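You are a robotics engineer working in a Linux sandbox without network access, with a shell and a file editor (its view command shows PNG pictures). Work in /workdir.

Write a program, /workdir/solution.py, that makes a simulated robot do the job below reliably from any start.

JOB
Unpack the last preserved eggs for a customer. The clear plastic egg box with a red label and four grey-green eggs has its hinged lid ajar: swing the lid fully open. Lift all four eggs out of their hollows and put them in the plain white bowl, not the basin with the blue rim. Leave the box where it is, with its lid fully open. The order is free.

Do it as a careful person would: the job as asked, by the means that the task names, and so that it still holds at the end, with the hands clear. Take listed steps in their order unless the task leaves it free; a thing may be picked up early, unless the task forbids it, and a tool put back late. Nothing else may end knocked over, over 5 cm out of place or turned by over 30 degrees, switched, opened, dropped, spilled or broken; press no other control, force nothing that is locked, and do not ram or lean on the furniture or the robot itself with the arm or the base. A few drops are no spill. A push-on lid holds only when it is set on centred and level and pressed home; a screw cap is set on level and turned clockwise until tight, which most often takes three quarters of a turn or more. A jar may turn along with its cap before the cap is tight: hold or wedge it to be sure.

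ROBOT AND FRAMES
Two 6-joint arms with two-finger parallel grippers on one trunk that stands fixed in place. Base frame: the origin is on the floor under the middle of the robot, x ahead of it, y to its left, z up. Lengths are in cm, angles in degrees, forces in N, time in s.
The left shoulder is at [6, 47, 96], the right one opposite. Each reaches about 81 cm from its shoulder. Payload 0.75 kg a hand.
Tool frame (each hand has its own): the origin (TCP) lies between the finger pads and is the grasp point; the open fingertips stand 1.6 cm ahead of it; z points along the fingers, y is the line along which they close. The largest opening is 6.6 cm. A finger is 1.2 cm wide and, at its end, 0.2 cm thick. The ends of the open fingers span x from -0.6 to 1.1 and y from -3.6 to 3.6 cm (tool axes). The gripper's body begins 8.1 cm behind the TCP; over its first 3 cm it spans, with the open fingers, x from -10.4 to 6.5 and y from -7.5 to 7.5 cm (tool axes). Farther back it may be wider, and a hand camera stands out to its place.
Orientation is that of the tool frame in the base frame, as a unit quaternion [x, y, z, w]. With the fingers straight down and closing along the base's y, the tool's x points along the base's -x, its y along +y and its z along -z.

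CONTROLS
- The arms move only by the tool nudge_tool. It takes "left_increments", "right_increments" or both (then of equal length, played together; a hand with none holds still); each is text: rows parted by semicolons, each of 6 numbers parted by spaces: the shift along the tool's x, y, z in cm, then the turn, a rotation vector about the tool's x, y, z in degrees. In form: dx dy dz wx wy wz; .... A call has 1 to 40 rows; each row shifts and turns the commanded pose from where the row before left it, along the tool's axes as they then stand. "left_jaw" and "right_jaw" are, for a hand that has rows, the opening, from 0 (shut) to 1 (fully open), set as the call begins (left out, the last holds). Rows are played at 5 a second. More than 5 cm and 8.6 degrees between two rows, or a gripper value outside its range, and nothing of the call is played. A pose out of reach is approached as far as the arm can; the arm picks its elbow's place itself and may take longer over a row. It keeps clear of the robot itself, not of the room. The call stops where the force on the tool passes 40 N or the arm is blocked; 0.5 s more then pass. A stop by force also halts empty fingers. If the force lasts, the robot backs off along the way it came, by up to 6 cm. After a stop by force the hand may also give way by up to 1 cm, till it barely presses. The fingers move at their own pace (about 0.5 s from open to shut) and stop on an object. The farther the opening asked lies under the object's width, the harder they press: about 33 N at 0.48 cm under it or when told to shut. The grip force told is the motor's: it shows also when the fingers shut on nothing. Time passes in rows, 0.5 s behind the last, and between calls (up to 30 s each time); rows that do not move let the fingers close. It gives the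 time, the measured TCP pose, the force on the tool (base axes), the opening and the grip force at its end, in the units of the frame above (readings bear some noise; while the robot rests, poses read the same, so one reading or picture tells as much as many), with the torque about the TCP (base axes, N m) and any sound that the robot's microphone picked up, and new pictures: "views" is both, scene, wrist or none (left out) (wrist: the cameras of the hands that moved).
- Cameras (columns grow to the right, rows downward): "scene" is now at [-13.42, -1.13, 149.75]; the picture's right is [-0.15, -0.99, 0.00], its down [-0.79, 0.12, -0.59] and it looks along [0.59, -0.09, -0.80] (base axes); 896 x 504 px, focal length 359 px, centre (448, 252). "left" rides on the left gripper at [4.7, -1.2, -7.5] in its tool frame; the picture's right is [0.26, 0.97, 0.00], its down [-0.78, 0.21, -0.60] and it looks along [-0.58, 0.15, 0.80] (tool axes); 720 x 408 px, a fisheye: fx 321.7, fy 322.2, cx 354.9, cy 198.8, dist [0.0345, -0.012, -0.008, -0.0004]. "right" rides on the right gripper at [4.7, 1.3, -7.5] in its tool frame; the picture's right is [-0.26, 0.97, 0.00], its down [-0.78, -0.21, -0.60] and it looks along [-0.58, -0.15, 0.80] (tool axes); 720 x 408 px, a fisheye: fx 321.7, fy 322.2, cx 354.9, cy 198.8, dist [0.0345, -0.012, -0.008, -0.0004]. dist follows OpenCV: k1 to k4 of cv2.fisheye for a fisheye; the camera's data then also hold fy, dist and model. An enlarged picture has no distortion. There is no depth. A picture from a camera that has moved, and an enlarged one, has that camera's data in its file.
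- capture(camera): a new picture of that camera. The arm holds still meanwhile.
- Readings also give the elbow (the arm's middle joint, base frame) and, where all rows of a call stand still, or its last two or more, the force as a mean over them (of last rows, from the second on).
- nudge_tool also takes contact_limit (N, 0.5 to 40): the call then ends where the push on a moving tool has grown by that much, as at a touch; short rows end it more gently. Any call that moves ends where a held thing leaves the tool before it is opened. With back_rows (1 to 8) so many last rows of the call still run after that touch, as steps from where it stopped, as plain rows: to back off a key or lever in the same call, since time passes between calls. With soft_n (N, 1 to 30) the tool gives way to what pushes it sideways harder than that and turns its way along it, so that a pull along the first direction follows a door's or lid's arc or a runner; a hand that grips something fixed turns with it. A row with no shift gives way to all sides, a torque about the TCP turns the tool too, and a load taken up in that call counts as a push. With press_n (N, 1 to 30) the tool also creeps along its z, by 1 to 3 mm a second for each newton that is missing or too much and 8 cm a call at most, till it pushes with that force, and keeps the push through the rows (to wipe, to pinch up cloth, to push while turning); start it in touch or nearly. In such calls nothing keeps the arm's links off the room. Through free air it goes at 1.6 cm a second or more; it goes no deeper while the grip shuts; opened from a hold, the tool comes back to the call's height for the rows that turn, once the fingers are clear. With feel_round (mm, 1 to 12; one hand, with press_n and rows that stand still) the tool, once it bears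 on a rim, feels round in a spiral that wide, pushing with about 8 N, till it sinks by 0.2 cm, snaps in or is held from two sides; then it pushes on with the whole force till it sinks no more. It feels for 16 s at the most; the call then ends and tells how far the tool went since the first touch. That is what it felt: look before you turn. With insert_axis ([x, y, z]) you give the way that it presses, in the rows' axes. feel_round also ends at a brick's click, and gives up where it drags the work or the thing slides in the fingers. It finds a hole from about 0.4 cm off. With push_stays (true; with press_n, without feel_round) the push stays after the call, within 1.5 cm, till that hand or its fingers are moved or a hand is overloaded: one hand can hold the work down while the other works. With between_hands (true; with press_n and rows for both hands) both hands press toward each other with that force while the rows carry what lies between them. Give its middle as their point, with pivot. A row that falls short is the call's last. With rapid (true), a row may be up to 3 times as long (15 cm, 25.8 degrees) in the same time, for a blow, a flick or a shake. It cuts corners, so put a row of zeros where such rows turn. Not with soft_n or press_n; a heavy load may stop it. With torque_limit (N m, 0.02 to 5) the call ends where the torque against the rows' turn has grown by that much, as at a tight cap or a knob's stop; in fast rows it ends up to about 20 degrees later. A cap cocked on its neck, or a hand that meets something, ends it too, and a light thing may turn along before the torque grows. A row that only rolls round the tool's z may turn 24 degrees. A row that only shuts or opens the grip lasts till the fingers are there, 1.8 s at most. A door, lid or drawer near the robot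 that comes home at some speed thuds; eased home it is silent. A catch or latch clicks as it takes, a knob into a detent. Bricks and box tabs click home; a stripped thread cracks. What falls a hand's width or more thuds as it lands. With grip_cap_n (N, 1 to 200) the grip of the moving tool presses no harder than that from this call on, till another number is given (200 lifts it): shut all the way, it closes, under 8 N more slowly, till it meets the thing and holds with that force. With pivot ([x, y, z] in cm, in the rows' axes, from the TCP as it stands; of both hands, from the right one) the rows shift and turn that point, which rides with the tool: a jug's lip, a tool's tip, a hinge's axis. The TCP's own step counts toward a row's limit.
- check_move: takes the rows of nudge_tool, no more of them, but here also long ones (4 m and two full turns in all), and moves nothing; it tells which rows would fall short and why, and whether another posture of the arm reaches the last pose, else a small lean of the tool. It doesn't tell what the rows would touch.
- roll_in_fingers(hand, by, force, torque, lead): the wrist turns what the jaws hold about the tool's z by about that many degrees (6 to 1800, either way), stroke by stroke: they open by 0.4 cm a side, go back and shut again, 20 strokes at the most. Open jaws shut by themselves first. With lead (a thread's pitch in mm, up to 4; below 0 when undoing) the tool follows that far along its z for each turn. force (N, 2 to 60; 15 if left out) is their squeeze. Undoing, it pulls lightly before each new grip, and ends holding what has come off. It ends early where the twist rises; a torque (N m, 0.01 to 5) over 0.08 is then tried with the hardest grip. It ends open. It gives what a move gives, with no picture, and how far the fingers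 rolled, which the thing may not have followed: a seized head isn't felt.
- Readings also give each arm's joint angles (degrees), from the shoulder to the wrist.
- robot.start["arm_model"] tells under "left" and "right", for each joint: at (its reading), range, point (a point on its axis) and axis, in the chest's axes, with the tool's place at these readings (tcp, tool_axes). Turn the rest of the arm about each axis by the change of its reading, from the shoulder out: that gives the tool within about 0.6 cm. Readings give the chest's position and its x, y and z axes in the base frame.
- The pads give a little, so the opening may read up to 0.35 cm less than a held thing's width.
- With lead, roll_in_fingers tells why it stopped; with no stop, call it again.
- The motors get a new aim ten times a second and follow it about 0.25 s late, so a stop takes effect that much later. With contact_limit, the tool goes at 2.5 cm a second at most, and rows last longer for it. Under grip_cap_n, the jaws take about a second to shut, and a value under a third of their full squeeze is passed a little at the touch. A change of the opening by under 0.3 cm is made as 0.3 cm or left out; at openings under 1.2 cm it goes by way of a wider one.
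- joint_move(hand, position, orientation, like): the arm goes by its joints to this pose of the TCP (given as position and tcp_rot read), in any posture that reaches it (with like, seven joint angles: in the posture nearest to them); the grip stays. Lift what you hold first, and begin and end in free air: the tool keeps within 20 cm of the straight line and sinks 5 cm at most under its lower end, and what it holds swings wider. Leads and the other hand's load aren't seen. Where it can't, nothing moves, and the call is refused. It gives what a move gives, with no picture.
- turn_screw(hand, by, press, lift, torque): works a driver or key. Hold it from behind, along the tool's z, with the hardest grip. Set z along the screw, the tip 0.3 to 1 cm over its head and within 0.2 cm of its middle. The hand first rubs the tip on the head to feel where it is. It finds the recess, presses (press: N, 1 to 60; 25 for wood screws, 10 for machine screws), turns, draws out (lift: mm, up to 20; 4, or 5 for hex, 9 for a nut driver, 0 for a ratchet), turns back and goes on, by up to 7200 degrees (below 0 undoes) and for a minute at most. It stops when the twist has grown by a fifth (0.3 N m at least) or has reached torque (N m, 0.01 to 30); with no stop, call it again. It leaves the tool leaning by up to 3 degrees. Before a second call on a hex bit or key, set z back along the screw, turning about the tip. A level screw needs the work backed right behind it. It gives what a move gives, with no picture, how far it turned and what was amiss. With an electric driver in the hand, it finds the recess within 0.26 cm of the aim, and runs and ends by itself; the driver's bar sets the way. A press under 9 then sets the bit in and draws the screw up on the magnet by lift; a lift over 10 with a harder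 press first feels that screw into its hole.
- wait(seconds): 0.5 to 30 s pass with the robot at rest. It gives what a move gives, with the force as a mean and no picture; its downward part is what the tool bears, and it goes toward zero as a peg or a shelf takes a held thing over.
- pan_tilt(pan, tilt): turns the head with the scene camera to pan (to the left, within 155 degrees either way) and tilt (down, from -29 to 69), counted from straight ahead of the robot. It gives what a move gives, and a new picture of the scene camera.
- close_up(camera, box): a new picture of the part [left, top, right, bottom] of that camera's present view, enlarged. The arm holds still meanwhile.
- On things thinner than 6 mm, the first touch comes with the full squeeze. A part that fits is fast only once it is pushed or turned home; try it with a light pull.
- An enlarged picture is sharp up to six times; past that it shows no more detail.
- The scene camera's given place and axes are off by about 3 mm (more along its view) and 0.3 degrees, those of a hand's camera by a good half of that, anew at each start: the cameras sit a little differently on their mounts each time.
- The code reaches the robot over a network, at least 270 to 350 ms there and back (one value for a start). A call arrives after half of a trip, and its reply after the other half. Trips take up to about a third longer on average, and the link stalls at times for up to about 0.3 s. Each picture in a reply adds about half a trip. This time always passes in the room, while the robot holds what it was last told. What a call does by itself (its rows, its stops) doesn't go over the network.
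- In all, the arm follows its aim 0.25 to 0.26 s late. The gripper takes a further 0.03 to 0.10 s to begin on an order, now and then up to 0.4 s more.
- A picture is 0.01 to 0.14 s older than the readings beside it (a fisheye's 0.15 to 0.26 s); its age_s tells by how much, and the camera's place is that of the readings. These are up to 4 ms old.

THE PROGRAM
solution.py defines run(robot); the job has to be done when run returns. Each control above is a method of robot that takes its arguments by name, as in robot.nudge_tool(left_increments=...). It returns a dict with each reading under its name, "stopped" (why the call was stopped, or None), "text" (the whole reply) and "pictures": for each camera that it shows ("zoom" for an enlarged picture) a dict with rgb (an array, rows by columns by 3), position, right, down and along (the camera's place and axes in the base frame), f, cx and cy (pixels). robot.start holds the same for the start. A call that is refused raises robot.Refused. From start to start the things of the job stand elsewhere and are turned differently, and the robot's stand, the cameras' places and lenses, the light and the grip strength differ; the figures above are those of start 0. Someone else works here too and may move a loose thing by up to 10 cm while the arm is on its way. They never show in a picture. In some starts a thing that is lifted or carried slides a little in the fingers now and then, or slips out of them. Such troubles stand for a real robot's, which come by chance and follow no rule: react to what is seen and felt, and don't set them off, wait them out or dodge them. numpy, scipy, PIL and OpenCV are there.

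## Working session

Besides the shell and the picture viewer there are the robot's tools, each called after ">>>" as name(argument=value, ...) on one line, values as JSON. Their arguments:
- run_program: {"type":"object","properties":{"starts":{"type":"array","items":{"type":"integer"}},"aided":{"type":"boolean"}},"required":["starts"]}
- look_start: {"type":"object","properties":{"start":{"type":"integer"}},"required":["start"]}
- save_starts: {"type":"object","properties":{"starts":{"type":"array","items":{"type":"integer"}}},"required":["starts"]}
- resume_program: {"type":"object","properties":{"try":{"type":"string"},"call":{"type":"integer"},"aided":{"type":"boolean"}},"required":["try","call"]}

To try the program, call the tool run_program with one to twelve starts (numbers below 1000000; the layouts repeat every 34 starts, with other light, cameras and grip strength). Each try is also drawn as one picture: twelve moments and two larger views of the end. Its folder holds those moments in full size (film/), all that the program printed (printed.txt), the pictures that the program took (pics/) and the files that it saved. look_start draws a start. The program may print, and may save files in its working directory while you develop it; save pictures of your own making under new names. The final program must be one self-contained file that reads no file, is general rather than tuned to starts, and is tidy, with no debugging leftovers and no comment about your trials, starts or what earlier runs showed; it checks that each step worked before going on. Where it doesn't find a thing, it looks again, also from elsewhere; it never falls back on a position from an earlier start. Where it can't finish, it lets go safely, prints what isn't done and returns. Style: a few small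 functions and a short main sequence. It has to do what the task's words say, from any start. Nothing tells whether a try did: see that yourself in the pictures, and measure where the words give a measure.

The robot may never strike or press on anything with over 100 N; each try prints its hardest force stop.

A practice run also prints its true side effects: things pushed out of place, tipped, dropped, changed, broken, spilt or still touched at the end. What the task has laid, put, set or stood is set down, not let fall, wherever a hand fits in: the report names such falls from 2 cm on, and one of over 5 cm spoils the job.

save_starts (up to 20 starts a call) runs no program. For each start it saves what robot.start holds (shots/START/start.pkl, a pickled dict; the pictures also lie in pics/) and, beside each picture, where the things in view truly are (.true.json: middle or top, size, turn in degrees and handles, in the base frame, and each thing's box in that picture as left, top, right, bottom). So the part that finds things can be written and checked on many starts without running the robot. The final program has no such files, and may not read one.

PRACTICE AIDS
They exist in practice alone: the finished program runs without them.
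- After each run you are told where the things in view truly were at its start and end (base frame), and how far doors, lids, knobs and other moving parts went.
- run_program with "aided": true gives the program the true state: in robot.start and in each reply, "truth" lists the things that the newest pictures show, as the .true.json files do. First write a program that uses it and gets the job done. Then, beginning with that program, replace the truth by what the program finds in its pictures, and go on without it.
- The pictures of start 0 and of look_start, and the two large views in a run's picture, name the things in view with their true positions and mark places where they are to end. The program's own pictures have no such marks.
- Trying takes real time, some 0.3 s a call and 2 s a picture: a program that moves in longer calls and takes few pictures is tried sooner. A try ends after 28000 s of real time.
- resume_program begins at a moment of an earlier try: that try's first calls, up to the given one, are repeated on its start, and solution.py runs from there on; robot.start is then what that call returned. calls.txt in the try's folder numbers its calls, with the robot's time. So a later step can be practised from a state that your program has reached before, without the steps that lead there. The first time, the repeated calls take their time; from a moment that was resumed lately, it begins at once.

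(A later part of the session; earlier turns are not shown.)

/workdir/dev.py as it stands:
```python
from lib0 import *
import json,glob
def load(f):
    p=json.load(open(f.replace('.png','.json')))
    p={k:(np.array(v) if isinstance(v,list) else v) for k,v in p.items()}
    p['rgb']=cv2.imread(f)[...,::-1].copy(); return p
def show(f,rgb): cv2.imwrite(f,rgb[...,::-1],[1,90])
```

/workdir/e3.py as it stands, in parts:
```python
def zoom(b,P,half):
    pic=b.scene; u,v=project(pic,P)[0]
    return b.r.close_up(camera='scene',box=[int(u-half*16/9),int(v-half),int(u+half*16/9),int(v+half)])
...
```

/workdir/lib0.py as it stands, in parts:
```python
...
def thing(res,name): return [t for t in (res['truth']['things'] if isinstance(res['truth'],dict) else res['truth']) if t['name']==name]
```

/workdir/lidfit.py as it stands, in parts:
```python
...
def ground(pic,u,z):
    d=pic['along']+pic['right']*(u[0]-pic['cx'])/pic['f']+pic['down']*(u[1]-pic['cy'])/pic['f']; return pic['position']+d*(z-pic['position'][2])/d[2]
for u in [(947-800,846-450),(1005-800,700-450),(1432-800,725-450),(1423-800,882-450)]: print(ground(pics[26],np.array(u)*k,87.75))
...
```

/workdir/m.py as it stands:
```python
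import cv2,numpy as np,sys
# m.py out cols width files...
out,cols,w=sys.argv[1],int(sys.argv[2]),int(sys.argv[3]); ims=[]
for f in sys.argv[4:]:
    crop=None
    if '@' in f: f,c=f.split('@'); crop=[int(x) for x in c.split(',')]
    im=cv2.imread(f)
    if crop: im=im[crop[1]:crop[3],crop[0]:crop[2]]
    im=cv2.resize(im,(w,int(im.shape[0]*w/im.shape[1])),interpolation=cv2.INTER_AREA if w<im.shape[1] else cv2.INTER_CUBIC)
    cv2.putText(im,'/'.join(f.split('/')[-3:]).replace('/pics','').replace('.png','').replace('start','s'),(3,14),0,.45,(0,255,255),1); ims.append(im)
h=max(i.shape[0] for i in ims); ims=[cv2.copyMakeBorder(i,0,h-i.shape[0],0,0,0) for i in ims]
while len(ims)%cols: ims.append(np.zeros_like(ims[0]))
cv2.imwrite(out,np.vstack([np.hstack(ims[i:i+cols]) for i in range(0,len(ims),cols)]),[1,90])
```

>>> run_program(starts=[0,31,24,28], aided=true)

```text
start 0: the program crashed; ended at 8 s after 3 calls; force stops 0; side effects: none; picture: runs/005_start0/film.png
truly, at the start (base frame, cm): large egg box lid middle [44.8, 16.9, 92.2], turned to 23.6 degrees (shut 0.0, open 170.0); large preserved egg middle [40.6, 16.9, 87.5], turned -91.0 degrees; noodle bowl middle [44.5, -12.7, 89.2], turned 56.0 degrees; large preserved egg middle [40.7, 11.5, 87.5], turned 90.0 degrees; large preserved egg middle [40.7, 6.1, 87.5], turned -90.0 degrees; large preserved egg middle [46.4, 11.5, 87.5], turned 90.0 degrees; large egg box middle [43.5, 16.9, 86.4], turned -90.0 degrees; sweet rice cracker pack middle [43.6, 38.1, 89.2], turned -88.0 degrees; sweet rice cracker pack middle [43.4, 38.3, 86.7], turned -92.0 degrees; sweet rice cracker pack middle [52.4, 38.6, 88.4], turned -86.0 degrees; white tray middle [46.6, 43.5, 88.7], turned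 -89.0 degrees; sweet rice cracker pack middle [53.4, 38.6, 86.2], turned -89.0 degrees; one key middle [64.6, 16.4, 89.6], slid to -0.0 (shut 0.0, open 0.2); bottle cap middle [66.5, 37.4, 105.3], turned -78.0 degrees; two key middle [64.6, 14.1, 89.6], slid to -0.0 (shut 0.0, open 0.2); three key middle [64.6, 11.7, 89.6], slid to -0.0 (shut 0.0, open 0.2)
truly, at the end (base frame, cm): large egg box lid middle [44.8, 16.9, 92.2], turned to 23.6 degrees (shut 0.0, open 170.0); large preserved egg middle [40.6, 16.9, 87.5], turned -91.0 degrees; noodle bowl middle [44.5, -12.7, 89.2], turned 56.0 degrees; large preserved egg middle [40.7, 11.5, 87.5], turned 90.0 degrees; large preserved egg middle [40.7, 6.1, 87.5], turned -90.0 degrees; large preserved egg middle [46.4, 11.5, 87.5], turned 90.0 degrees; sweet rice cracker pack middle [43.6, 38.1, 89.2], turned -88.0 degrees; sweet rice cracker pack middle [43.4, 38.3, 86.7], turned -92.0 degrees; white tray middle [46.6, 43.5, 88.7], turned -89.0 degrees; milk biscuit roll middle [42.6, 67.1, 92.5], turned -90.0 degrees; milk biscuit roll middle [42.8, 63.7, 87.9], turned -90.0 degrees; sweet rice cracker pack middle [52.4, 38.6, 88.4], turned -86.0 degrees; sweet rice cracker pack middle [41.9, 74.8, 95.1], turned -168.0 degrees; sweet rice cracker pack middle [53.4, 38.6, 86.2], turned -89.0 degrees; egg cake pack middle [41.2, 74.6, 92.3], turned -88.0 degrees; milk biscuit roll middle [42.2, 70.5, 87.9], turned -90.0 degrees
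truly, parts that move: large egg box lid turns from 0 (shut) to 170 (open) degrees: 23.6 at the start, 23.6 to 23.6 on the way, 23.6 at the end; one key slides from 0 (shut) to 2 (open) mm: -0 at the start, -0 to -0 on the way, -0 at the end; two key slides from 0 (shut) to 2 (open) mm: -0 at the start, -0 to -0 on the way, -0 at the end; three key slides from 0 (shut) to 2 (open) mm: -0 at the start, -0 to -0 on the way, -0 at the end
 right t 3.6 cmd [ 26. -45. 112.] err [ 0.21 -0.17 -0.14] rerr [ 0.8   0.23 -0.11] F [9.7, 2.8, 6.4] w 6.59 0.0 q [4.4, -28.2, 0.0, 105.5, 0.8, 102.9, 4.6]  
 left t 6.3 cmd [ 26.  45. 114.] err [ 0.35 -0.21 -0.12] rerr [-0.34  0.34 -0.11] F [9.7, -1.6, 6.7] w 6.59 0.0 q [5.8, -26.8, 0.0, 100.6, 0.5, 106.6, 5.8]  
Traceback (most recent call last):
  File "solution.py", line 61, in run
    box=np.array(thing(r,'large egg box')[0]['centre'])
                 ~~~~~~~~~~~~~~~~~~~~~~~~^^^
IndexError: list index out of range

start 31: the program ran to its end; ended at 53 s after 29 calls; force stops 0; side effects: none; picture: runs/005_start31/film.png
truly, at the start (base frame, cm): large egg box lid middle [44.8, 21.9, 92.2], turned to 23.6 degrees (shut 0.0, open 170.0); large preserved egg middle [40.6, 21.9, 87.5], turned -91.0 degrees; noodle bowl middle [44.2, -19.8, 89.2], turned 100.0 degrees; large preserved egg middle [40.7, 16.5, 87.5], turned 90.0 degrees; large preserved egg middle [40.7, 11.1, 87.5], turned -90.0 degrees; large preserved egg middle [46.4, 16.5, 87.5], turned 90.0 degrees; large egg box middle [43.5, 21.9, 86.4], turned -90.0 degrees; sweet rice cracker pack middle [43.6, 43.1, 89.2], turned -88.0 degrees; sweet rice cracker pack middle [43.4, 43.3, 86.7], turned -92.0 degrees; white tray middle [46.6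, 48.5, 88.7], turned -89.0 degrees; sweet rice cracker pack middle [52.4, 43.6, 88.4], turned -86.0 degrees; sweet rice cracker pack middle [53.4, 43.6, 86.2], turned -89.0 degrees; bottle cap middle [66.5, 42.4, 105.3], turned -78.0 degrees; one key middle [64.6, 21.4, 89.6], slid to -0.0 (shut 0.0, open 0.2); bottle cap middle [66.3, 49.1, 105.3], turned -112.0 degrees; two key middle [64.6, 19.1, 89.6], slid to -0.0 (shut 0.0, open 0.2)
truly, at the end (base frame, cm): large egg box lid middle [56.5, 21.9, 86.9], turned to 170.0 degrees (shut 0.0, open 170.0); large preserved egg middle [40.5, 21.9, 87.5], turned -90.0 degrees; noodle bowl middle [44.2, -19.8, 89.2], turned 100.0 degrees; large preserved egg middle [40.6, 16.4, 87.5], turned 90.0 degrees; large preserved egg middle [40.6, 11.0, 87.5], turned -90.0 degrees; large preserved egg middle [46.4, 16.5, 87.5], turned 90.0 degrees; large egg box middle [43.4, 21.9, 86.4], turned -90.0 degrees; reset key middle [64.6, 12.0, 89.6], slid to -0.0 (shut 0.0, open 0.2); add key middle [64.6, 14.4, 89.6], slid to -0.0 (shut 0.0, open 0.2); three key middle [64.6, 16.7, 89.6], slid to -0.0 (shut 0.0, open 0.2); two key middle [64.6, 19.1, 89.6], slid to -0.0 (shut 0.0, open 0.2); tare key middle [66.6, 12.0, 90.4], slid to -0.0 (shut 0.0, open 0.2); clear key middle [66.6, 14.4, 90.4], slid to -0.0 (shut 0.0, open 0.2); one key middle [64.6, 21.4, 89.6], slid to -0.0 (shut 0.0, open 0.2); six key middle [66.6, 16.7, 90.4], slid to -0.0 (shut 0.0, open 0.2); five key middle [66.6, 19.1, 90.4], slid to -0.0 (shut 0.0, open 0.2)
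truly, parts that move: large egg box lid turns from 0 (shut) to 170 (open) degrees: 23.6 at the start, 23.6 to 170 on the way, 170 at the end; one key slides from 0 (shut) to 2 (open) mm: -0 at the start, -0 to -0 on the way, -0 at the end; two key slides from 0 (shut) to 2 (open) mm: -0 at the start, -0 to -0 on the way, -0 at the end; three key slides from 0 (shut) to 2 (open) mm: -0 at the start, -0 to -0 on the way, -0 at the end; add key slides from 0 (shut) to 2 (open) mm: -0 at the start, -0 to -0 on the way, -0 at the end; four key slides from 0 (shut) to 2 (open) mm: -0 at the start, -0 to -0 on the way, -0 at the end; five key slides from 0 (shut) to 2 (open) mm: -0 at the start, -0 to -0 on the way, -0 at the end; seven key slides from 0 (shut) to 2 (open) mm: -0 at the start, -0 to -0 on the way, -0 at the end
 err [0.22 0.11 0.65] rerr [-0.23 -0.34 -0.11] F [2.6, -1.5, 5.5] w 6.58 0.1 q [36.8, 31.3, 0.0, 63.3, 0.1, 85.0, 36.6]  
[46.4 16.5 87.5] left t 34.4 cmd [46.4 16.5 92. ] err [0.24 0.06 0.7 ] rerr [-0.34 -0.34 -0.11] F [1.8, -0.5, 4.3] w 6.58 0.0 q [36.8, 32.4, 0.0, 68.0, 0.1, 79.1, 36.6]  
 left t 35.7 cmd [46.4 16.5 95.5] err [ 0.13  0.17 -0.82] rerr [ 0.46  0.8  -0.11] F [-7.7, 5.5, -5.6] w 6.58 0.1 q [36.8, 32.5, 0.0, 64.1, 0.1, 84.4, 36.6]  
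[40.6 21.9 87.5] left t 37.3 cmd [ 40.6  21.9 101.5] err [ 0.38 -0.36 -1.06] rerr [0.46 0.92 0.11] F [15.0, -11.3, 0.8] w 6.58 0.0 q [36.0, 15.5, 0.0, 80.0, 0.2, 85.5, 36.0]  
[40.6 21.9 87.5] left t 38.8 cmd [40.6 21.9 95.5] err [ 0.11 -0.14  0.7 ] rerr [-0.34 -0.34  0.  ] F [1.4, -1.3, 5.0] w 6.58 0.2 q [36.0, 15.3, 0.0, 88.6, 0.2, 75.6, 35.9]  
[40.6 21.9 87.5] left t 40.1 cmd [40.6 21.9 92. ] err [ 0.2  -0.16  0.69] rerr [-0.46 -0.34  0.  ] F [1.1, -1.2, 6.8] w 6.58 0.1 q [35.9, 17.3, 0.0, 92.6, 0.2, 69.5, 35.8]  
 left t 41.5 cmd [40.6 21.9 95.5] err [ 0.    0.05 -1.43] rerr [0.92 1.49 0.11] F [0.4, -0.5, -8.5] w 6.58 0.1 q [35.9, 17.3, 0.0, 89.7, 0.2, 74.7, 35.8]  
[40.7 16.5 87.5] left t 42.9 cmd [ 40.7  16.5 101.5] err [-0.02  0.21  0.15] rerr [-0.34 -0.11 -0.11] F [-12.7, 12.7, -5.6] w 6.58 0.0 q [41.1, 20.2, 0.0, 70.7, 0.1, 88.9, 40.9]  
[40.7 16.5 87.5] left t 44.2 cmd [40.7 16.5 95.5] err [0.15 0.   0.74] rerr [-0.46 -0.34 -0.11] F [0.8, -1.2, 4.8] w 6.58 0.1 q [41.1, 21.7, 0.0, 78.8, 0.1, 79.0, 40.9]  
[40.7 16.5 87.5] left t 45.6 cmd [40.7 16.5 92. ] err [ 0.22 -0.06  0.71] rerr [-0.46 -0.34 -0.23] F [1.9, -1.2, 5.6] w 6.58 0.0 q [41.1, 23.5, 0.0, 82.9, 0.2, 73.1, 40.9]  
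 left t 47.0 cmd [40.7 16.5 95.5] err [ 0.05  0.13 -1.25] rerr [ 0.8   1.15 -0.11] F [-2.5, 1.7, -6.2] w 6.58 0.1 q [41.1, 23.6, 0.0, 79.7, 0.1, 78.1, 40.9]  
[40.7 11.1 87.5] left t 48.4 cmd [ 40.7  11.1 101.5] err [0.14 0.17 0.14] rerr [-0.23 -0.11 -0.11] F [-14.4, 15.6, -6.9] w 6.58 0.0 q [45.7, 29.4, 0.0, 56.0, 0.1, 94.4, 45.5]  
[40.7 11.1 87.5] left t 49.8 cmd [40.7 11.1 95.5] err [ 0.16 -0.07  0.6 ] rerr [-0.46 -0.34 -0.11] F [1.5, -1.1, 5.7] w 6.58 0.0 q [45.9, 29.8, 0.0, 65.9, 0.1, 83.8, 45.7]  
[40.7 11.1 87.5] left t 51.2 cmd [40.7 11.1 92. ] err [ 0.15 -0.12  0.56] rerr [-0.46 -0.34 -0.11] F [1.3, -1.6, 5.2] w 6.58 0.0 q [45.9, 31.0, 0.0, 70.7, 0.1, 77.8, 45.7]  
 left t 52.6 cmd [40.7 11.1 95.5] err [-0.04  0.13 -1.22] rerr [ 0.92  1.03 -0.11] F [-4.0, 3.2, -6.3] w 6.58 0.1 q [45.9, 31.1, 0.0, 67.3, 0.1, 83.0, 45.7]

start 24: the program crashed; ended at 8 s after 3 calls; force stops 0; side effects: none; picture: runs/005_start24/film.png
truly, at the start (base frame, cm): large egg box lid middle [49.8, 11.9, 92.2], turned to 23.6 degrees (shut 0.0, open 170.0); large preserved egg middle [45.6, 11.9, 87.5], turned -91.0 degrees; noodle bowl middle [50.8, -33.7, 89.2], turned 91.0 degrees; large preserved egg middle [45.7, 6.5, 87.5], turned 90.0 degrees; large preserved egg middle [45.7, 1.1, 87.5], turned -90.0 degrees; large preserved egg middle [51.4, 6.5, 87.5], turned 90.0 degrees; sweet rice cracker pack middle [46.9, 69.8, 95.1], turned -168.0 degrees; egg cake pack middle [46.2, 69.6, 92.3], turned -88.0 degrees; milk biscuit roll middle [47.6, 62.1, 92.5], turned -90.0 degrees; milk biscuit roll middle [47.2, 65.5, 87.9], turned -90.0 degrees; milk biscuit roll middle [47.2, 73.2, 87.9], turned -89.0 degrees; milk biscuit roll middle [47.8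, 58.7, 87.9], turned -90.0 degrees; sesame biscuit roll middle [47.6, 81.0, 87.9], turned -87.0 degrees; sweet rice cracker pack middle [55.8, 73.0, 95.0], turned -174.0 degrees; egg cake pack middle [56.2, 72.2, 92.3], turned 2.0 degrees; large egg box middle [48.5, 11.9, 86.4], turned -90.0 degrees
truly, at the end (base frame, cm): large egg box lid middle [49.8, 11.9, 92.2], turned to 23.6 degrees (shut 0.0, open 170.0); large preserved egg middle [45.6, 11.9, 87.5], turned -91.0 degrees; noodle bowl middle [50.8, -33.7, 89.2], turned 91.0 degrees; large preserved egg middle [45.7, 6.5, 87.5], turned 90.0 degrees; large preserved egg middle [45.7, 1.1, 87.5], turned -90.0 degrees; large preserved egg middle [51.4, 6.5, 87.5], turned 90.0 degrees; milk biscuit roll middle [47.6, 62.1, 92.5], turned -90.0 degrees; sweet rice cracker pack middle [48.6, 33.1, 89.2], turned -88.0 degrees; milk biscuit roll middle [47.8, 58.7, 87.9], turned -90.0 degrees; white tray middle [51.6, 38.5, 88.7], turned -89.0 degrees; sweet rice cracker pack middle [48.4, 33.3, 86.7], turned -92.0 degrees; sweet rice cracker pack middle [46.9, 69.8, 95.1], turned -168.0 degrees; egg cake pack middle [46.2, 69.6, 92.3], turned -88.0 degrees; milk biscuit roll middle [47.2, 65.5, 87.9], turned -90.0 degrees; sweet rice cracker pack middle [57.4, 33.6, 88.4], turned -86.0 degrees; milk biscuit roll middle [47.2, 73.2, 87.9], turned -89.0 degrees
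truly, parts that move: large egg box lid turns from 0 (shut) to 170 (open) degrees: 23.6 at the start, 23.6 to 23.6 on the way, 23.6 at the end
 right t 3.1 cmd [ 26. -45. 112.] err [ 0.25  0.04 -0.19] rerr [0.57 0.34 0.  ] F [10.5, 1.0, 7.1] w 6.6 0.2 q [5.1, -28.0, 0.0, 105.5, 0.6, 102.8, 5.2]  
 left t 5.8 cmd [ 26.  45. 114.] err [ 0.03  0.17 -0.57] rerr [0.34 0.8  0.11] F [-2.6, 1.2, -11.2] w 6.6 0.1 q [5.5, -27.4, 0.0, 101.8, -0.2, 106.4, 5.4]  
Traceback (most recent call last):
  File "solution.py", line 61, in run
    box=np.array(thing(r,'large egg box')[0]['centre'])
                 ~~~~~~~~~~~~~~~~~~~~~~~~^^^
IndexError: list index out of range

start 28: the program ran to its end; ended at 53 s after 29 calls; force stops 0; side effects: none; picture: runs/005_start28/film.png
truly, at the start (base frame, cm): large egg box lid middle [39.8, 21.9, 92.2], turned to 23.6 degrees (shut 0.0, open 170.0); large preserved egg middle [35.6, 21.9, 87.5], turned -91.0 degrees; noodle bowl middle [42.1, -14.1, 89.2], turned -87.0 degrees; large preserved egg middle [35.7, 16.5, 87.5], turned 90.0 degrees; large preserved egg middle [35.7, 11.1, 87.5], turned -90.0 degrees; large preserved egg middle [41.4, 16.5, 87.5], turned 90.0 degrees; sweet rice cracker pack middle [38.6, 43.1, 89.2], turned -88.0 degrees; large egg box middle [38.5, 21.9, 86.4], turned -90.0 degrees; sweet rice cracker pack middle [38.4, 43.3, 86.7], turned -92.0 degrees; sweet rice cracker pack middle [47.4, 43.6, 88.4], turned -86.0 degrees; white tray middle [41.6, 48.5, 88.7], turned -89.0 degrees; bottle cap middle [61.5, 42.4, 105.3], turned -78.0 degrees; sweet rice cracker pack middle [48.4, 43.6, 86.2], turned -89.0 degrees; bottle cap middle [61.3, 49.1, 105.3], turned -112.0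 degrees; one key middle [59.6, 21.4, 89.6], slid to -0.0 (shut 0.0, open 0.2); two key middle [59.6, 19.1, 89.6], slid to -0.0 (shut 0.0, open 0.2)
truly, at the end (base frame, cm): large egg box lid middle [51.5, 21.9, 86.9], turned to 170.0 degrees (shut 0.0, open 170.0); large preserved egg middle [35.5, 21.8, 87.5], turned -90.0 degrees; noodle bowl middle [42.1, -14.1, 89.2], turned -87.0 degrees; large preserved egg middle [35.7, 16.4, 87.5], turned 90.0 degrees; large preserved egg middle [35.8, 11.0, 87.5], turned -90.0 degrees; large preserved egg middle [41.4, 16.4, 87.5], turned 90.0 degrees; large egg box middle [38.4, 21.8, 86.4], turned -90.0 degrees; reset key middle [59.6, 12.0, 89.6], slid to -0.0 (shut 0.0, open 0.2); add key middle [59.6, 14.4, 89.6], slid to -0.0 (shut 0.0, open 0.2); three key middle [59.6, 16.7, 89.6], slid to -0.0 (shut 0.0, open 0.2); two key middle [59.6, 19.1, 89.6], slid to -0.0 (shut 0.0, open 0.2); tare key middle [61.6, 12.0, 90.4], slid to -0.0 (shut 0.0, open 0.2); clear key middle [61.6, 14.4, 90.4], slid to -0.0 (shut 0.0, open 0.2); one key middle [59.6, 21.4, 89.6], slid to -0.0 (shut 0.0, open 0.2); six key middle [61.6, 16.7, 90.4], slid to -0.0 (shut 0.0, open 0.2); five key middle [61.6, 19.1, 90.4], slid to -0.0 (shut 0.0, open 0.2)
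truly, parts that move: large egg box lid turns from 0 (shut) to 170 (open) degrees: 23.6 at the start, 23.6 to 170 on the way, 170 at the end; one key slides from 0 (shut) to 2 (open) mm: -0 at the start, -0 to -0 on the way, -0 at the end; two key slides from 0 (shut) to 2 (open) mm: -0 at the start, -0 to -0 on the way, -0 at the end; three key slides from 0 (shut) to 2 (open) mm: -0 at the start, -0 to -0 on the way, -0 at the end; cash drawer slides from 0 (shut) to 330 (open) mm: 0 at the start, 0 to 0 on the way, 0 at the end; four key slides from 0 (shut) to 2 (open) mm: -0 at the start, -0 to -0 on the way, -0 at the end; five key slides from 0 (shut) to 2 (open) mm: -0 at the start, -0 to -0 on the way, -0 at the end; seven key slides from 0 (shut) to 2 (open) mm: -0 at the start, -0 to -0 on the way, -0 at the end
[-0.09  0.07  0.47] rerr [-0.34 -0.23  0.  ] F [3.1, -2.2, 6.7] w 6.59 0.1 q [40.7, 22.5, 0.0, 78.0, 0.2, 79.1, 40.6]  
[41.4 16.5 87.5] left t 34.1 cmd [41.4 16.5 92. ] err [ 0.09 -0.07  0.48] rerr [-0.34 -0.34  0.11] F [4.0, -2.0, 6.0] w 6.59 0.1 q [40.7, 24.6, 0.0, 81.6, 0.1, 73.4, 40.7]  
 left t 35.6 cmd [41.4 16.5 95.5] err [-0.11  0.05 -1.36] rerr [0.92 1.15 0.  ] F [-3.2, 3.6, -8.1] w 6.59 0.0 q [40.7, 24.6, 0.0, 78.3, 0.2, 78.7, 40.6]  
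[35.6 21.9 87.5] left t 37.2 cmd [ 35.6  21.9 101.5] err [ 0.14 -0.5  -0.61] rerr [ 0.23  0.46 -0.11] F [12.0, -11.4, 1.6] w 6.59 0.0 q [40.6, 7.3, 0.0, 90.6, 0.1, 82.7, 40.5]  
[35.6 21.9 87.5] left t 38.6 cmd [35.6 21.9 95.5] err [-0.2  -0.11  0.84] rerr [-0.34 -0.34  0.  ] F [2.8, -2.0, 6.5] w 6.59 0.1 q [40.5, 7.5, 0.0, 99.3, 0.1, 72.7, 40.5]  
[35.6 21.9 87.5] left t 40.3 cmd [35.6 21.9 92. ] err [-0.02 -0.21  0.83] rerr [-0.46 -0.34  0.11] F [2.3, -1.1, 6.2] w 6.59 0.0 q [40.5, 10.1, 0.0, 102.9, 0.1, 66.5, 40.5]  
 left t 41.7 cmd [35.6 21.9 95.5] err [-0.31 -0.01 -1.13] rerr [1.03 1.26 0.  ] F [-0.1, 0.8, -9.1] w 6.59 0.1 q [40.6, 9.7, 0.0, 100.2, 0.1, 71.7, 40.5]  
[35.7 16.5 87.5] left t 43.1 cmd [ 35.7  16.5 101.5] err [-0.19  0.17  0.11] rerr [-0.23 -0.11 -0.11] F [-11.3, 11.8, -6.7] w 6.59 0.1 q [45.7, 12.6, 0.0, 81.9, 0.1, 85.3, 45.6]  
[35.7 16.5 87.5] left t 44.5 cmd [35.7 16.5 95.5] err [ 0.03 -0.02  0.79] rerr [-0.34 -0.23  0.  ] F [3.1, -1.5, 6.0] w 6.59 0.2 q [45.7, 14.6, 0.0, 89.4, 0.1, 75.5, 45.7]  
[35.7 16.5 87.5] left t 46.0 cmd [35.7 16.5 92. ] err [ 0.07 -0.04  0.68] rerr [-0.34 -0.23  0.11] F [2.5, -1.5, 7.2] w 6.59 0.1 q [45.7, 16.7, 0.0, 93.5, 0.1, 69.3, 45.7]  
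 left t 47.4 cmd [35.7 16.5 95.5] err [-0.15  0.12 -1.39] rerr [1.15 1.26 0.  ] F [-1.0, 0.9, -9.5] w 6.59 0.0 q [45.8, 16.8, 0.0, 90.5, 0.1, 74.5, 45.7]  
[35.7 11.1 87.5] left t 48.8 cmd [ 35.7  11.1 101.5] err [-0.21  0.12  0.01] rerr [-0.11 -0.11  0.  ] F [-12.5, 15.5, -7.4] w 6.59 0.0 q [50.5, 21.1, 0.0, 69.7, 0.0, 89.2, 50.4]  
[35.7 11.1 87.5] left t 50.2 cmd [35.7 11.1 95.5] err [-0.14  0.02  0.62] rerr [-0.34 -0.23  0.  ] F [1.1, -2.0, 6.7] w 6.59 0.0 q [50.5, 22.2, 0.0, 78.2, 0.0, 79.2, 50.5]  
[35.7 11.1 87.5] left t 51.6 cmd [35.7 11.1 92. ] err [-0.05 -0.14  0.56] rerr [-0.34 -0.23  0.  ] F [2.7, -2.8, 6.1] w 6.59 0.0 q [50.6, 24.2, 0.0, 82.1, 0.0, 73.3, 50.5]  
 left t 53.0 cmd [35.7 11.1 95.5] err [-0.25  0.05 -1.42] rerr [1.26 1.03 0.  ] F [-3.0, 3.4, -7.1] w 6.59 0.1 q [50.6, 24.2, 0.0, 78.9, 0.0, 78.4, 50.5]
```

```bash
cd /workdir; grep -h -B1 '    lid' runs/005_start31/printed.txt runs/005_start28/printed.txt | cut -c1-130 | grep -v '^--'; A=($(ls runs/005_start31/pics/*left.png)); B=($(ls runs/005_start28/pics/*left.png)); python3 m.py v/a.jpg 3 600 ${A[@]:1:6} ${B[@]:7:6}; Z=($(ls runs/005_start31/pics/*zoom.png)); python3 m.py v/b.jpg 2 800 ${Z[@]}
```

```text
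 left t 17.4 cmd [57.   27.9  89.19] err [ 0.08 -0.18  0.6 ] rerr [-0.33 -0.27 -0.09] F [1.2, -1.1, 5.7] w 0.0 25.6 q [25.1, 25.9,
    lid [170.0] box [([43.5, 21.9, 86.4], -90.0, 0)]
 left t 18.8 cmd [57.   27.9  88.19] err [ 0.2  -0.16  0.66] rerr [-0.33 -0.38 -0.09] F [1.8, -1.2, 6.3] w 0.0 25.8 q [25.0, 26.8,
    lid [170.0] box [([43.5, 21.9, 86.4], -90.0, 0)]
 left t 20.1 cmd [57.   27.9  87.69] err [ 0.15 -0.12  0.61] rerr [-0.14 -0.27  0.08] F [2.2, -1.3, 6.5] w 0.0 26.1 q [25.0, 27.2,
    lid [170.0] box [([43.5, 21.9, 86.4], -90.0, 0)]
 left t 21.3 cmd [57.   27.9  87.19] err [ 0.17 -0.14  0.58] rerr [-0.22 -0.27 -0.06] F [1.0, -0.8, 6.3] w 0.0 25.8 q [25.0, 27.7,
    lid [170.0] box [([43.5, 21.9, 86.4], -90.0, 0)]
 left t 27.7 cmd [ 26.  45. 114.] err [ 0.47 -0.04 -0.14] rerr [-0.34 -0.34 -0.11] F [9.4, -1.2, 6.9] w 6.58 0.0 q [5.4, -27.1, 0.
    lid [170.0] box [([43.4, 21.9, 86.4], -90.0, 0)]
 left t 17.7 cmd [52.   27.9  89.19] err [ 0.   -0.15  0.49] rerr [-0.39 -0.13  0.13] F [3.2, -0.6, 6.3] w 0.0 25.3 q [28.0, 18.5,
    lid [170.0] box [([38.5, 21.9, 86.4], -90.0, 0)]
 left t 19.0 cmd [52.   27.9  88.19] err [ 0.07 -0.17  0.6 ] rerr [-0.42 -0.27  0.24] F [3.0, -1.9, 6.3] w 0.0 25.5 q [28.0, 19.4,
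    lid [170.0] box [([38.5, 21.9, 86.4], -90.0, 0)]
 left t 20.2 cmd [52.   27.9  87.69] err [ 0.1  -0.2   0.67] rerr [-0.5  -0.27  0.1 ] F [2.4, -2.1, 7.6] w 0.0 25.8 q [28.0, 19.9,
    lid [170.0] box [([38.5, 21.9, 86.4], -90.0, 0)]
 left t 21.4 cmd [52.   27.9  87.19] err [ 0.15 -0.23  0.78] rerr [-0.64 -0.49  0.18] F [1.5, -1.6, 8.8] w 0.0 25.8 q [28.0, 20.3,
    lid [170.0] box [([38.6, 21.9, 86.7], -90.0, 3)]
 left t 27.6 cmd [ 26.  45. 114.] err [ 0.39 -0.13 -0.12] rerr [-0.46 -0.23 -0.23] F [8.8, -2.6, 7.9] w 6.59 0.0 q [5.5, -27.1, 0.
    lid [170.0] box [([38.4, 21.8, 86.4], -90.0, 0)]
```

View /workdir/v/a.jpg

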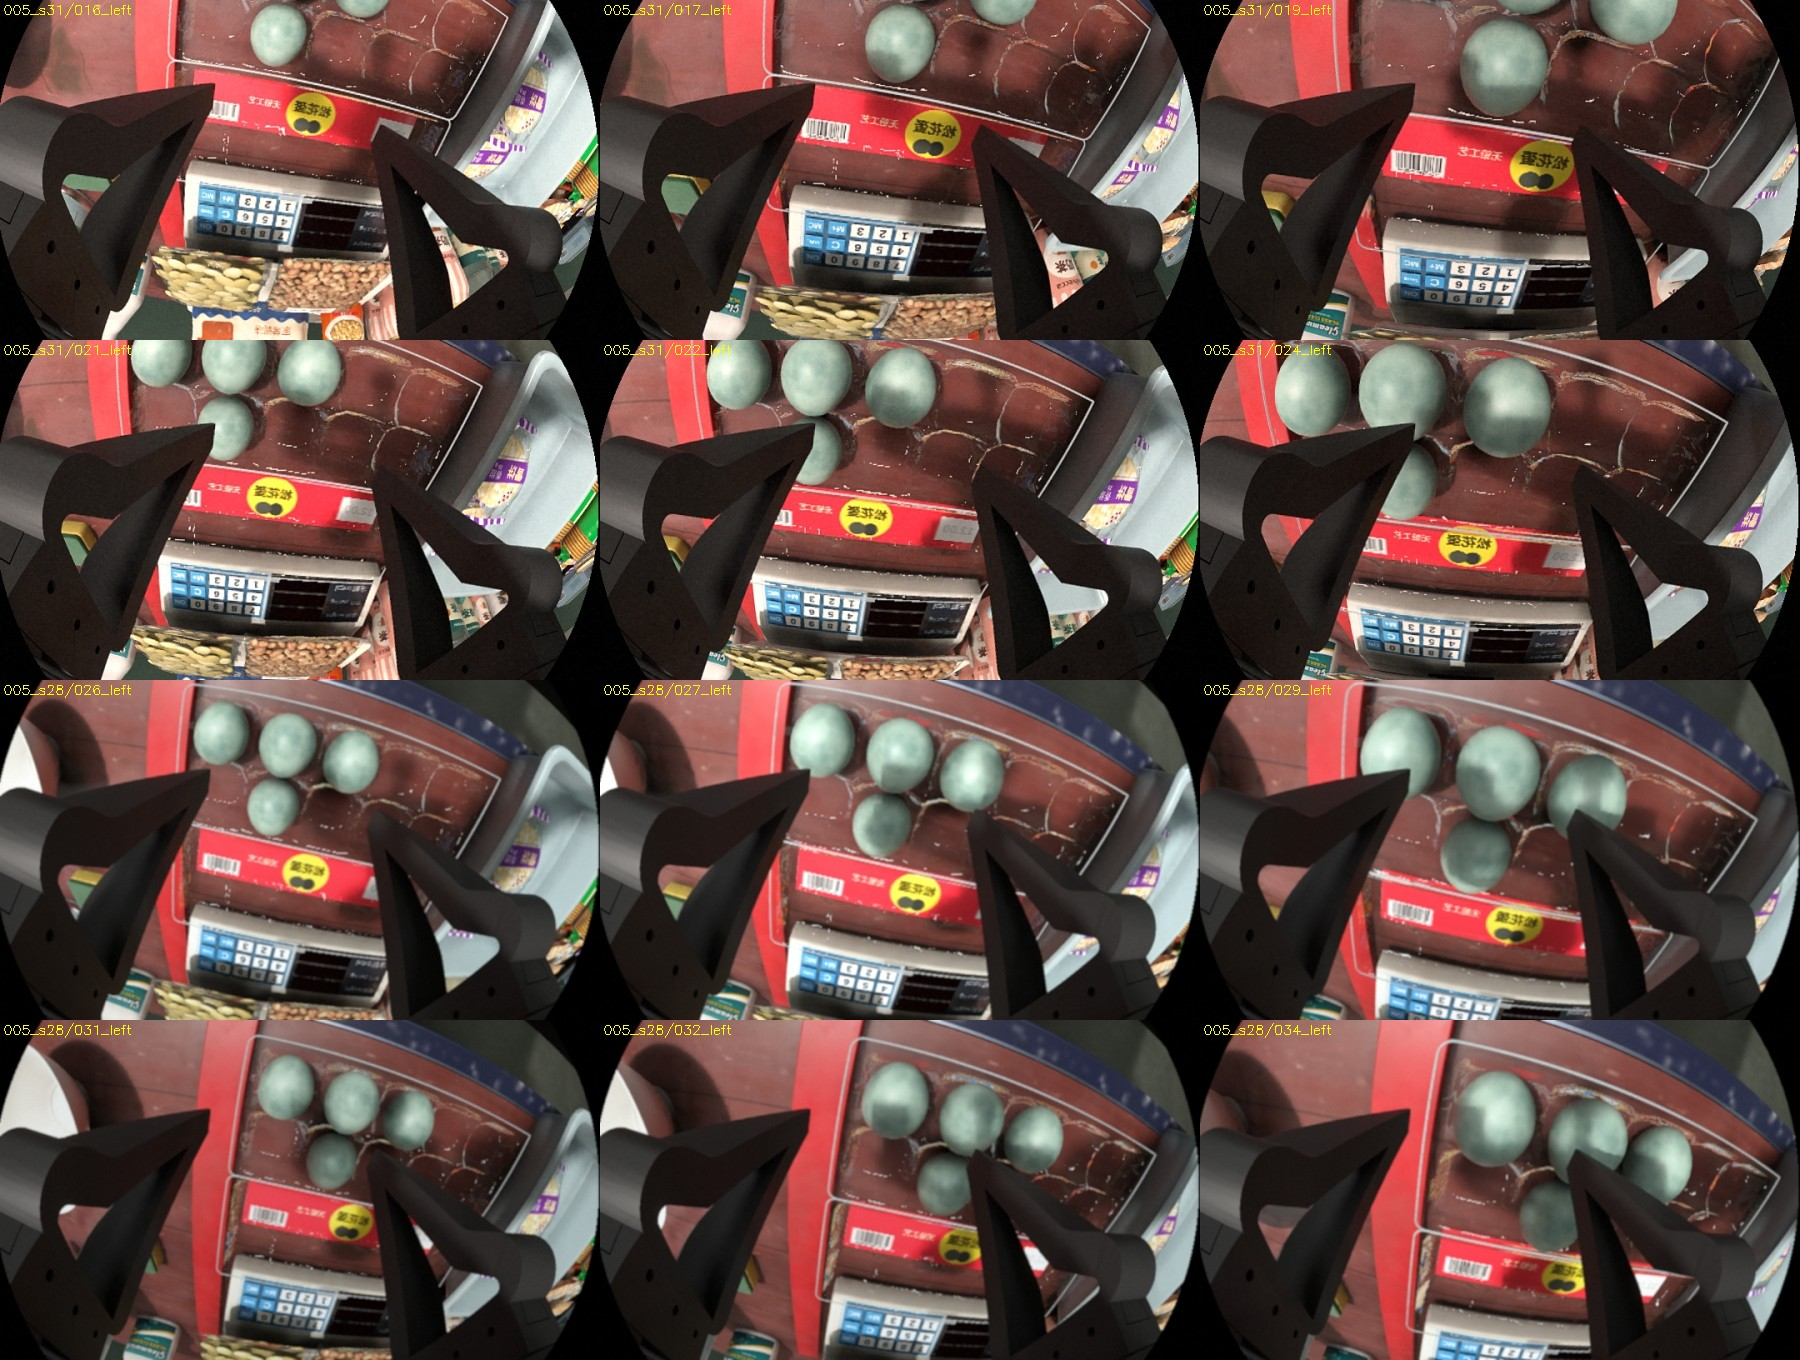

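View /workdir/v/b.jpg

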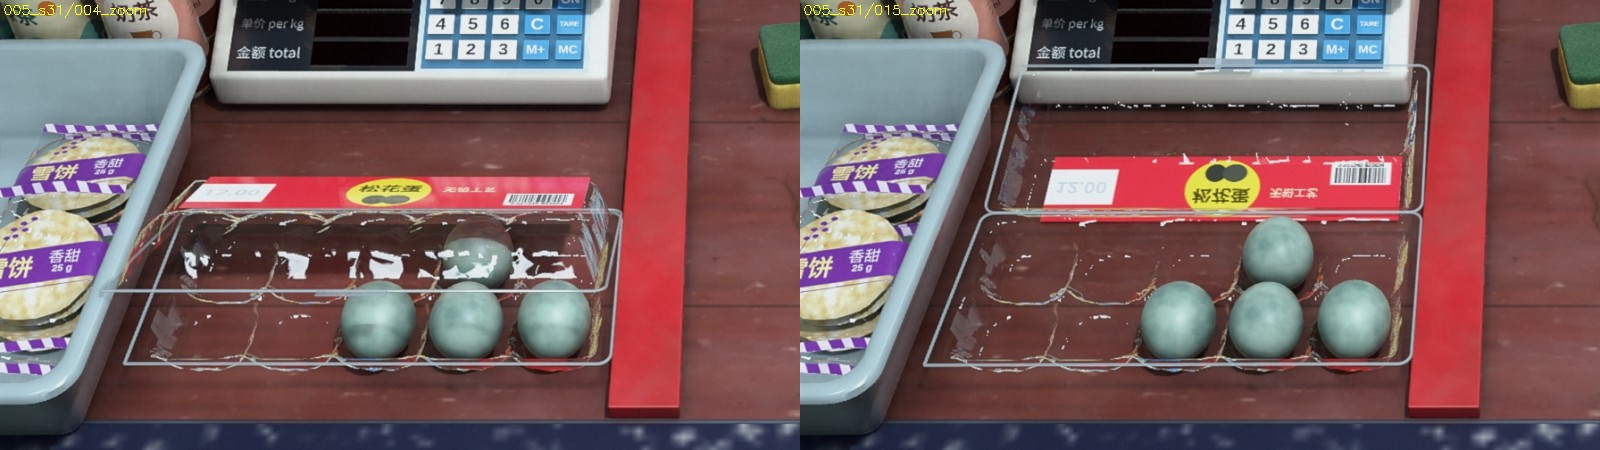

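```bash
cd /workdir; cat > vis.py <<'E'
import cv2
import numpy as np
from scipy.optimize import least_squares
from scipy.spatial.transform import Rotation

EGG_R, EGG_LONG = 2.25, 2.7


def unit(v):
    v = np.asarray(v, float)
    return v / np.linalg.norm(v, axis=-1, keepdims=True)


def project(pic, points):
    """Pixels of base-frame points (any leading shape)."""
    rel = np.asarray(points, float) - pic["position"]
    x, y, z = rel @ pic["right"], rel @ pic["down"], rel @ pic["along"]
    if pic.get("model") == "fisheye":
        r = np.maximum(np.hypot(x, y), 1e-9)
        t = np.arctan2(r, z)
        scale = t * np.polyval(np.r_[pic["dist"][::-1], 1], t * t) / r
    else:
        scale = 1 / np.maximum(z, 1e-6)
    return np.stack([pic["f"] * x * scale + pic["cx"] - 0.5,
                     pic.get("fy", pic["f"]) * y * scale + pic["cy"] - 0.5], -1)


def sample(image, pixels):
    px = np.asarray(pixels, np.float32)
    return cv2.remap(image, px[..., 0], px[..., 1], cv2.INTER_LINEAR)


def egg_colour(rgb):
    """0 to 1: how well each pixel fits the eggs' grey-green."""
    r, g, b = np.moveaxis(rgb.astype(np.float32), -1, 0)
    green, blue = (g - r) / (g + r + 20), (b - g) / (b + g + 20)
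    return (np.clip((green + 0.01) / 0.05, 0, 1) * np.clip((0.26 - green) / 0.06, 0, 1)
            * np.clip((0.1 - np.abs(blue + 0.03)) / 0.04, 0, 1) * np.clip((g - 25) / 20, 0, 1))


def locate_egg(pic, guess, slack, dbg=None):
    """Fit an egg's outline within slack cm of the guess; gives centre, long axis and score."""
    size, half = 36.0, 110
    along = unit(guess - pic["position"])
    right = unit(np.cross(pic["down"], along))
    down = np.cross(along, right)
    far = np.linalg.norm(guess - pic["position"])
    f = size * np.sqrt(far ** 2 - EGG_R ** 2) / EGG_R
    u, v = np.meshgrid(*[np.arange(-half, half + 1) / f] * 2)
    px = project(pic, pic["position"] + along + u[..., None] * right + v[..., None] * down)
    image = pic["rgb"].astype(np.float32)
    shrink = pic["f"] / f
    if shrink > 1.2:
        image = cv2.GaussianBlur(image, (0, 0), 0.45 * shrink)
    view = cv2.GaussianBlur(sample(image, px), (0, 0), 0.8)
    seen = cv2.erode(sample(np.ones(image.shape[:2], np.float32), px), np.ones((7, 7))) > 0.99
    like = egg_colour(view)
    root = np.sqrt(view)

    angles = np.linspace(0, 2 * np.pi, 72, endpoint=False)
    ring = np.stack([np.cos(angles), np.sin(angles)], -1)

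    def edges(outline, normal, offsets):
        line = outline[:, None] + normal[:, None] * offsets[:, None] + half
        step = sample(root, line - 1.5 * normal[:, None]) - sample(root, line + 1.5 * normal[:, None])
        strength = np.linalg.norm(step, axis=-1) + 1.5 * np.maximum(step[..., 1] - step[..., 0], 0)
        inside = sample(like, line - 4 * normal[:, None])
        return strength * (0.25 + 0.75 * inside) * sample(seen.astype(np.float32), line)

    def shape(p):
        stretch = np.array([[p[3], p[4]], [p[4], -p[3]]])
        grow = np.hypot(p[3], p[4])
        matrix = p[2] * (np.eye(2) * (1 + grow) + stretch)
        return matrix, np.linalg.inv(matrix)

    def refine(p):
        for reach in (7, 5, 3, 3):
            matrix, inverse = shape(p)
            outline, normal = p[:2] + ring @ matrix, unit(ring @ inverse)
            offsets = np.arange(-reach, reach + 0.1, 0.25)
            profile = edges(outline, normal, offsets)
            best = profile.argmax(1)
            weight = np.minimum(profile.max(1) / 2.0, 1) * (best > 0) * (best < len(offsets) - 1)
            points = outline + normal * offsets[best][:, None]

            def misses(q):
                return (np.linalg.norm((points - q[:2]) @ shape(q)[1], axis=1) - 1) * q[2]

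            def cost(q):
                soft = reach / 5
                miss = misses(q) / soft
                return np.r_[weight * np.sign(miss) * np.sqrt(np.log1p(miss ** 2)),
                             (np.hypot(q[3], q[4]) - 0.075) / 0.03, (q[2] - size) / 8]
            p = least_squares(cost, p, x_scale=[1, 1, 1, 0.03, 0.03], max_nfev=20).x
        yy, xx = np.mgrid[-half:half + 1, -half:half + 1]
        disc = (np.hypot(xx - p[0], yy - p[1]) < 0.9 * p[2]) & seen
        fill = like[disc].mean() if disc.any() else 0.0
        return p, np.mean(weight * np.exp(-misses(p) ** 2 / 2)), fill, points, weight

    reach_px = min(slack * size / EGG_R, half - 1.2 * size)
    yy, xx = np.mgrid[-half:half + 1, -half:half + 1]
    off = np.hypot(xx, yy)
    seeds = []
    for radius in size * np.array([0.96, 1.08, 1.2]):
        inner = (off < radius - 2).astype(np.float32)[half - 54:half + 55, half - 54:half + 55]
        outer = ((off > radius + 2) & (off < radius + 9)).astype(np.float32)[half - 54:half + 55, half - 54:half + 55]
        blob = cv2.filter2D(like, -1, inner / inner.sum() - outer / outer.sum())
        blob = np.where(off <= reach_px, blob - 0.15 * (off / reach_px) ** 2, -9)
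        row, col = np.unravel_index(blob.argmax(), blob.shape)
        seeds.append((blob.max(), [col - half, row - half, radius / 1.08, 0.01, 0.01]))
    starts = [max(seeds)[1], [0, 0, size, 0.01, 0.01]]
    fits = [refine(np.array(p, float)) for p in starts]
    p, outline_seen, fill, points, weight = max(fits, key=lambda r: r[1] * r[2])
    sight = unit(along + (p[0] * right + p[1] * down) / f)
    slant = sight @ along
    centre = pic["position"] + sight * EGG_R * np.hypot(1, f / p[2] / slant ** 1.5)
    turn = np.arctan2(p[4], p[3]) / 2
    axis = np.cos(turn) * right + np.sin(turn) * down
    if dbg is not None:
        im = np.clip(view * 1.2, 0, 255).astype(np.uint8).copy()
        for q, w in zip(points, weight):
            cv2.circle(im, tuple(np.round(q + half).astype(int).tolist()), 0, (255, int(255 * w), 0), -1)
        cv2.polylines(im, [np.round((p[:2] + 1.12 * ring @ shape(p)[0] + half) * 8).astype(np.int32)], True, (0, 120, 255), 1, cv2.LINE_AA, 3)
        cv2.putText(im, "%.2f %.2f %.2f" % (outline_seen, fill, 2 * np.hypot(p[3], p[4])), (2, 12), 0, 0.4, (255, 255, 0))
        dbg.append(im)
    return centre, axis, outline_seen * fill
E
cat > t_egg.py <<'E'
from dev import *
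import vis,time
def sheet(f,ims,cols=8):
    ims=list(ims)
    while len(ims)%cols: ims.append(np.zeros_like(ims[0]))
    show(f,np.vstack([np.hstack(ims[i:i+cols]) for i in range(0,len(ims),cols)]))
if __name__=='__main__':
  dbg=[]
  for run in ('runs/005_start31','runs/005_start28'):
    L=pickle.load(open(run+'/log.pkl','rb')); L=[l for l in L if l[0]]
    eggs=[np.array(t['centre']) for t in thing(L[0][1],'large preserved egg')]
    eggs=[np.array(t['centre']) for t in thing(pickle.load(open(run+'/log.pkl','rb'))[-1][1],'large preserved egg')]
    z=load(sorted(glob.glob(run+'/pics/*zoom.png'))[-1])
    for e in eggs:
        t=time.time(); c,a,s=vis.locate_egg(z,e+[.5,-.5,0],2,dbg); d=c-z['position']; g=z['position']+d*(87.47-z['position'][2])/d[2]
        print('scene',c-e,g-e,a,round(s,2),round(time.time()-t,2))
    for l,f in zip(L,sorted(glob.glob(run+'/pics/*left.png'))[1:]):
        p=load(f); e=min(eggs,key=lambda e:np.linalg.norm(e[:2]-l[2]['left'][0][:2]))
        c,a,s=vis.locate_egg(p,e,2.5,dbg); print(f[-12:],np.round(l[1]['left_position'][2]-e[2],1),c-e,a,round(s,2))
  sheet('v/a.jpg',dbg)
E
python3 t_egg.py
```

```text
scene [ 0.82  0.74 -1.21] [-0.17  0.32 -0.03] [ 0.78 -0.22  0.59] 0.85 0.08
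scene [ 0.53  0.69 -1.07] [-0.35  0.41 -0.03] [ 0.77 -0.21  0.6 ] 0.85 0.06
scene [ 0.62  0.6  -0.9 ] [-0.11  0.44 -0.03] [ 0.76 -0.18  0.62] 0.9 0.05
scene [ 0.49  0.62 -1.09] [-0.49  0.34 -0.03] [ 0.74 -0.2   0.65] 0.76 0.06
016_left.png 14.2 [-0.82 -1.47 -1.03] [-0.98 -0.01 -0.21] 0.82
017_left.png 8.7 [-1.12 -0.03 -2.25] [-0.96 -0.02 -0.27] 0.76
019_left.png 5.2 [-0.75  0.19 -1.16] [-0.94 -0.01 -0.33] 0.72
021_left.png 12.9 [-1.86  0.25  0.43] [-0.98  0.04 -0.19] 0.71
022_left.png 8.7 [-0.96 -0.2  -1.38] [-0.96 -0.   -0.27] 0.87
024_left.png 5.2 [-0.67  0.18 -1.19] [-0.94  0.01 -0.33] 0.9
026_left.png 14.2 [-1.58 -1.15  0.87] [-0.98 -0.05 -0.21] 0.68
027_left.png 8.7 [-1.16  0.1  -1.77] [-0.96  0.01 -0.26] 0.85
029_left.png 5.2 [-0.78  0.38 -0.82] [-0.94 -0.06 -0.33] 0.79
031_left.png 14.1 [-1.3  -0.64  0.56] [-0.98 -0.02 -0.2 ] 0.74
032_left.png 8.6 [-0.96  0.41 -2.62] [-0.96 -0.09 -0.27] 0.7
034_left.png 5.1 [-0.52  0.67 -1.54] [-0.94 -0.03 -0.34] 0.7
scene [ 0.79  0.3  -0.89] [ 0.13  0.   -0.03] [ 0.81 -0.23  0.55] 0.92 0.04
scene [ 0.48  0.23 -0.85] [-0.15  0.02 -0.03] [ 0.8  -0.19  0.57] 0.85 0.06
scene [ 1.57  0.34 -2.05] [ 0.01 -0.01 -0.03] [ 0.79 -0.16  0.59] 0.91 0.06
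scene [ 0.96  0.38 -1.3 ] [-0.13  0.05 -0.03] [ 0.77 -0.19  0.62] 0.78 0.06
016_left.png 14.0 [ 1.66 -0.5  -1.25] [-0.97  0.01 -0.22] 0.86
017_left.png 8.5 [ 0.75  0.47 -1.9 ] [-0.96  0.   -0.29] 0.86
019_left.png 5.0 [ 0.64  0.2  -1.36] [-0.93 -0.09 -0.35] 0.81
021_left.png 13.4 [0.57 1.08 0.32] [-0.98 -0.01 -0.2 ] 0.86
022_left.png 8.8 [ 1.02  0.51 -1.54] [-0.96  0.05 -0.28] 0.89
024_left.png 5.3 [ 0.84  0.25 -1.16] [-0.94  0.02 -0.34] 0.91
026_left.png 14.1 [ 0.93 -0.21  0.53] [-0.98  0.01 -0.22] 0.84
027_left.png 8.8 [ 0.8   0.45 -1.6 ] [-0.96  0.02 -0.28] 0.91
029_left.png 5.2 [ 0.62  0.25 -1.14] [-0.94  0.01 -0.34] 0.88
031_left.png 14.0 [ 1.19 -0.23 -0.03] [-0.97 -0.   -0.23] 0.85
032_left.png 8.6 [ 0.95  0.36 -1.61] [-0.95 -0.04 -0.3 ] 0.89
034_left.png 5.1 [ 0.9   0.15 -1.57] [-0.93 -0.04 -0.37] 0.85
```

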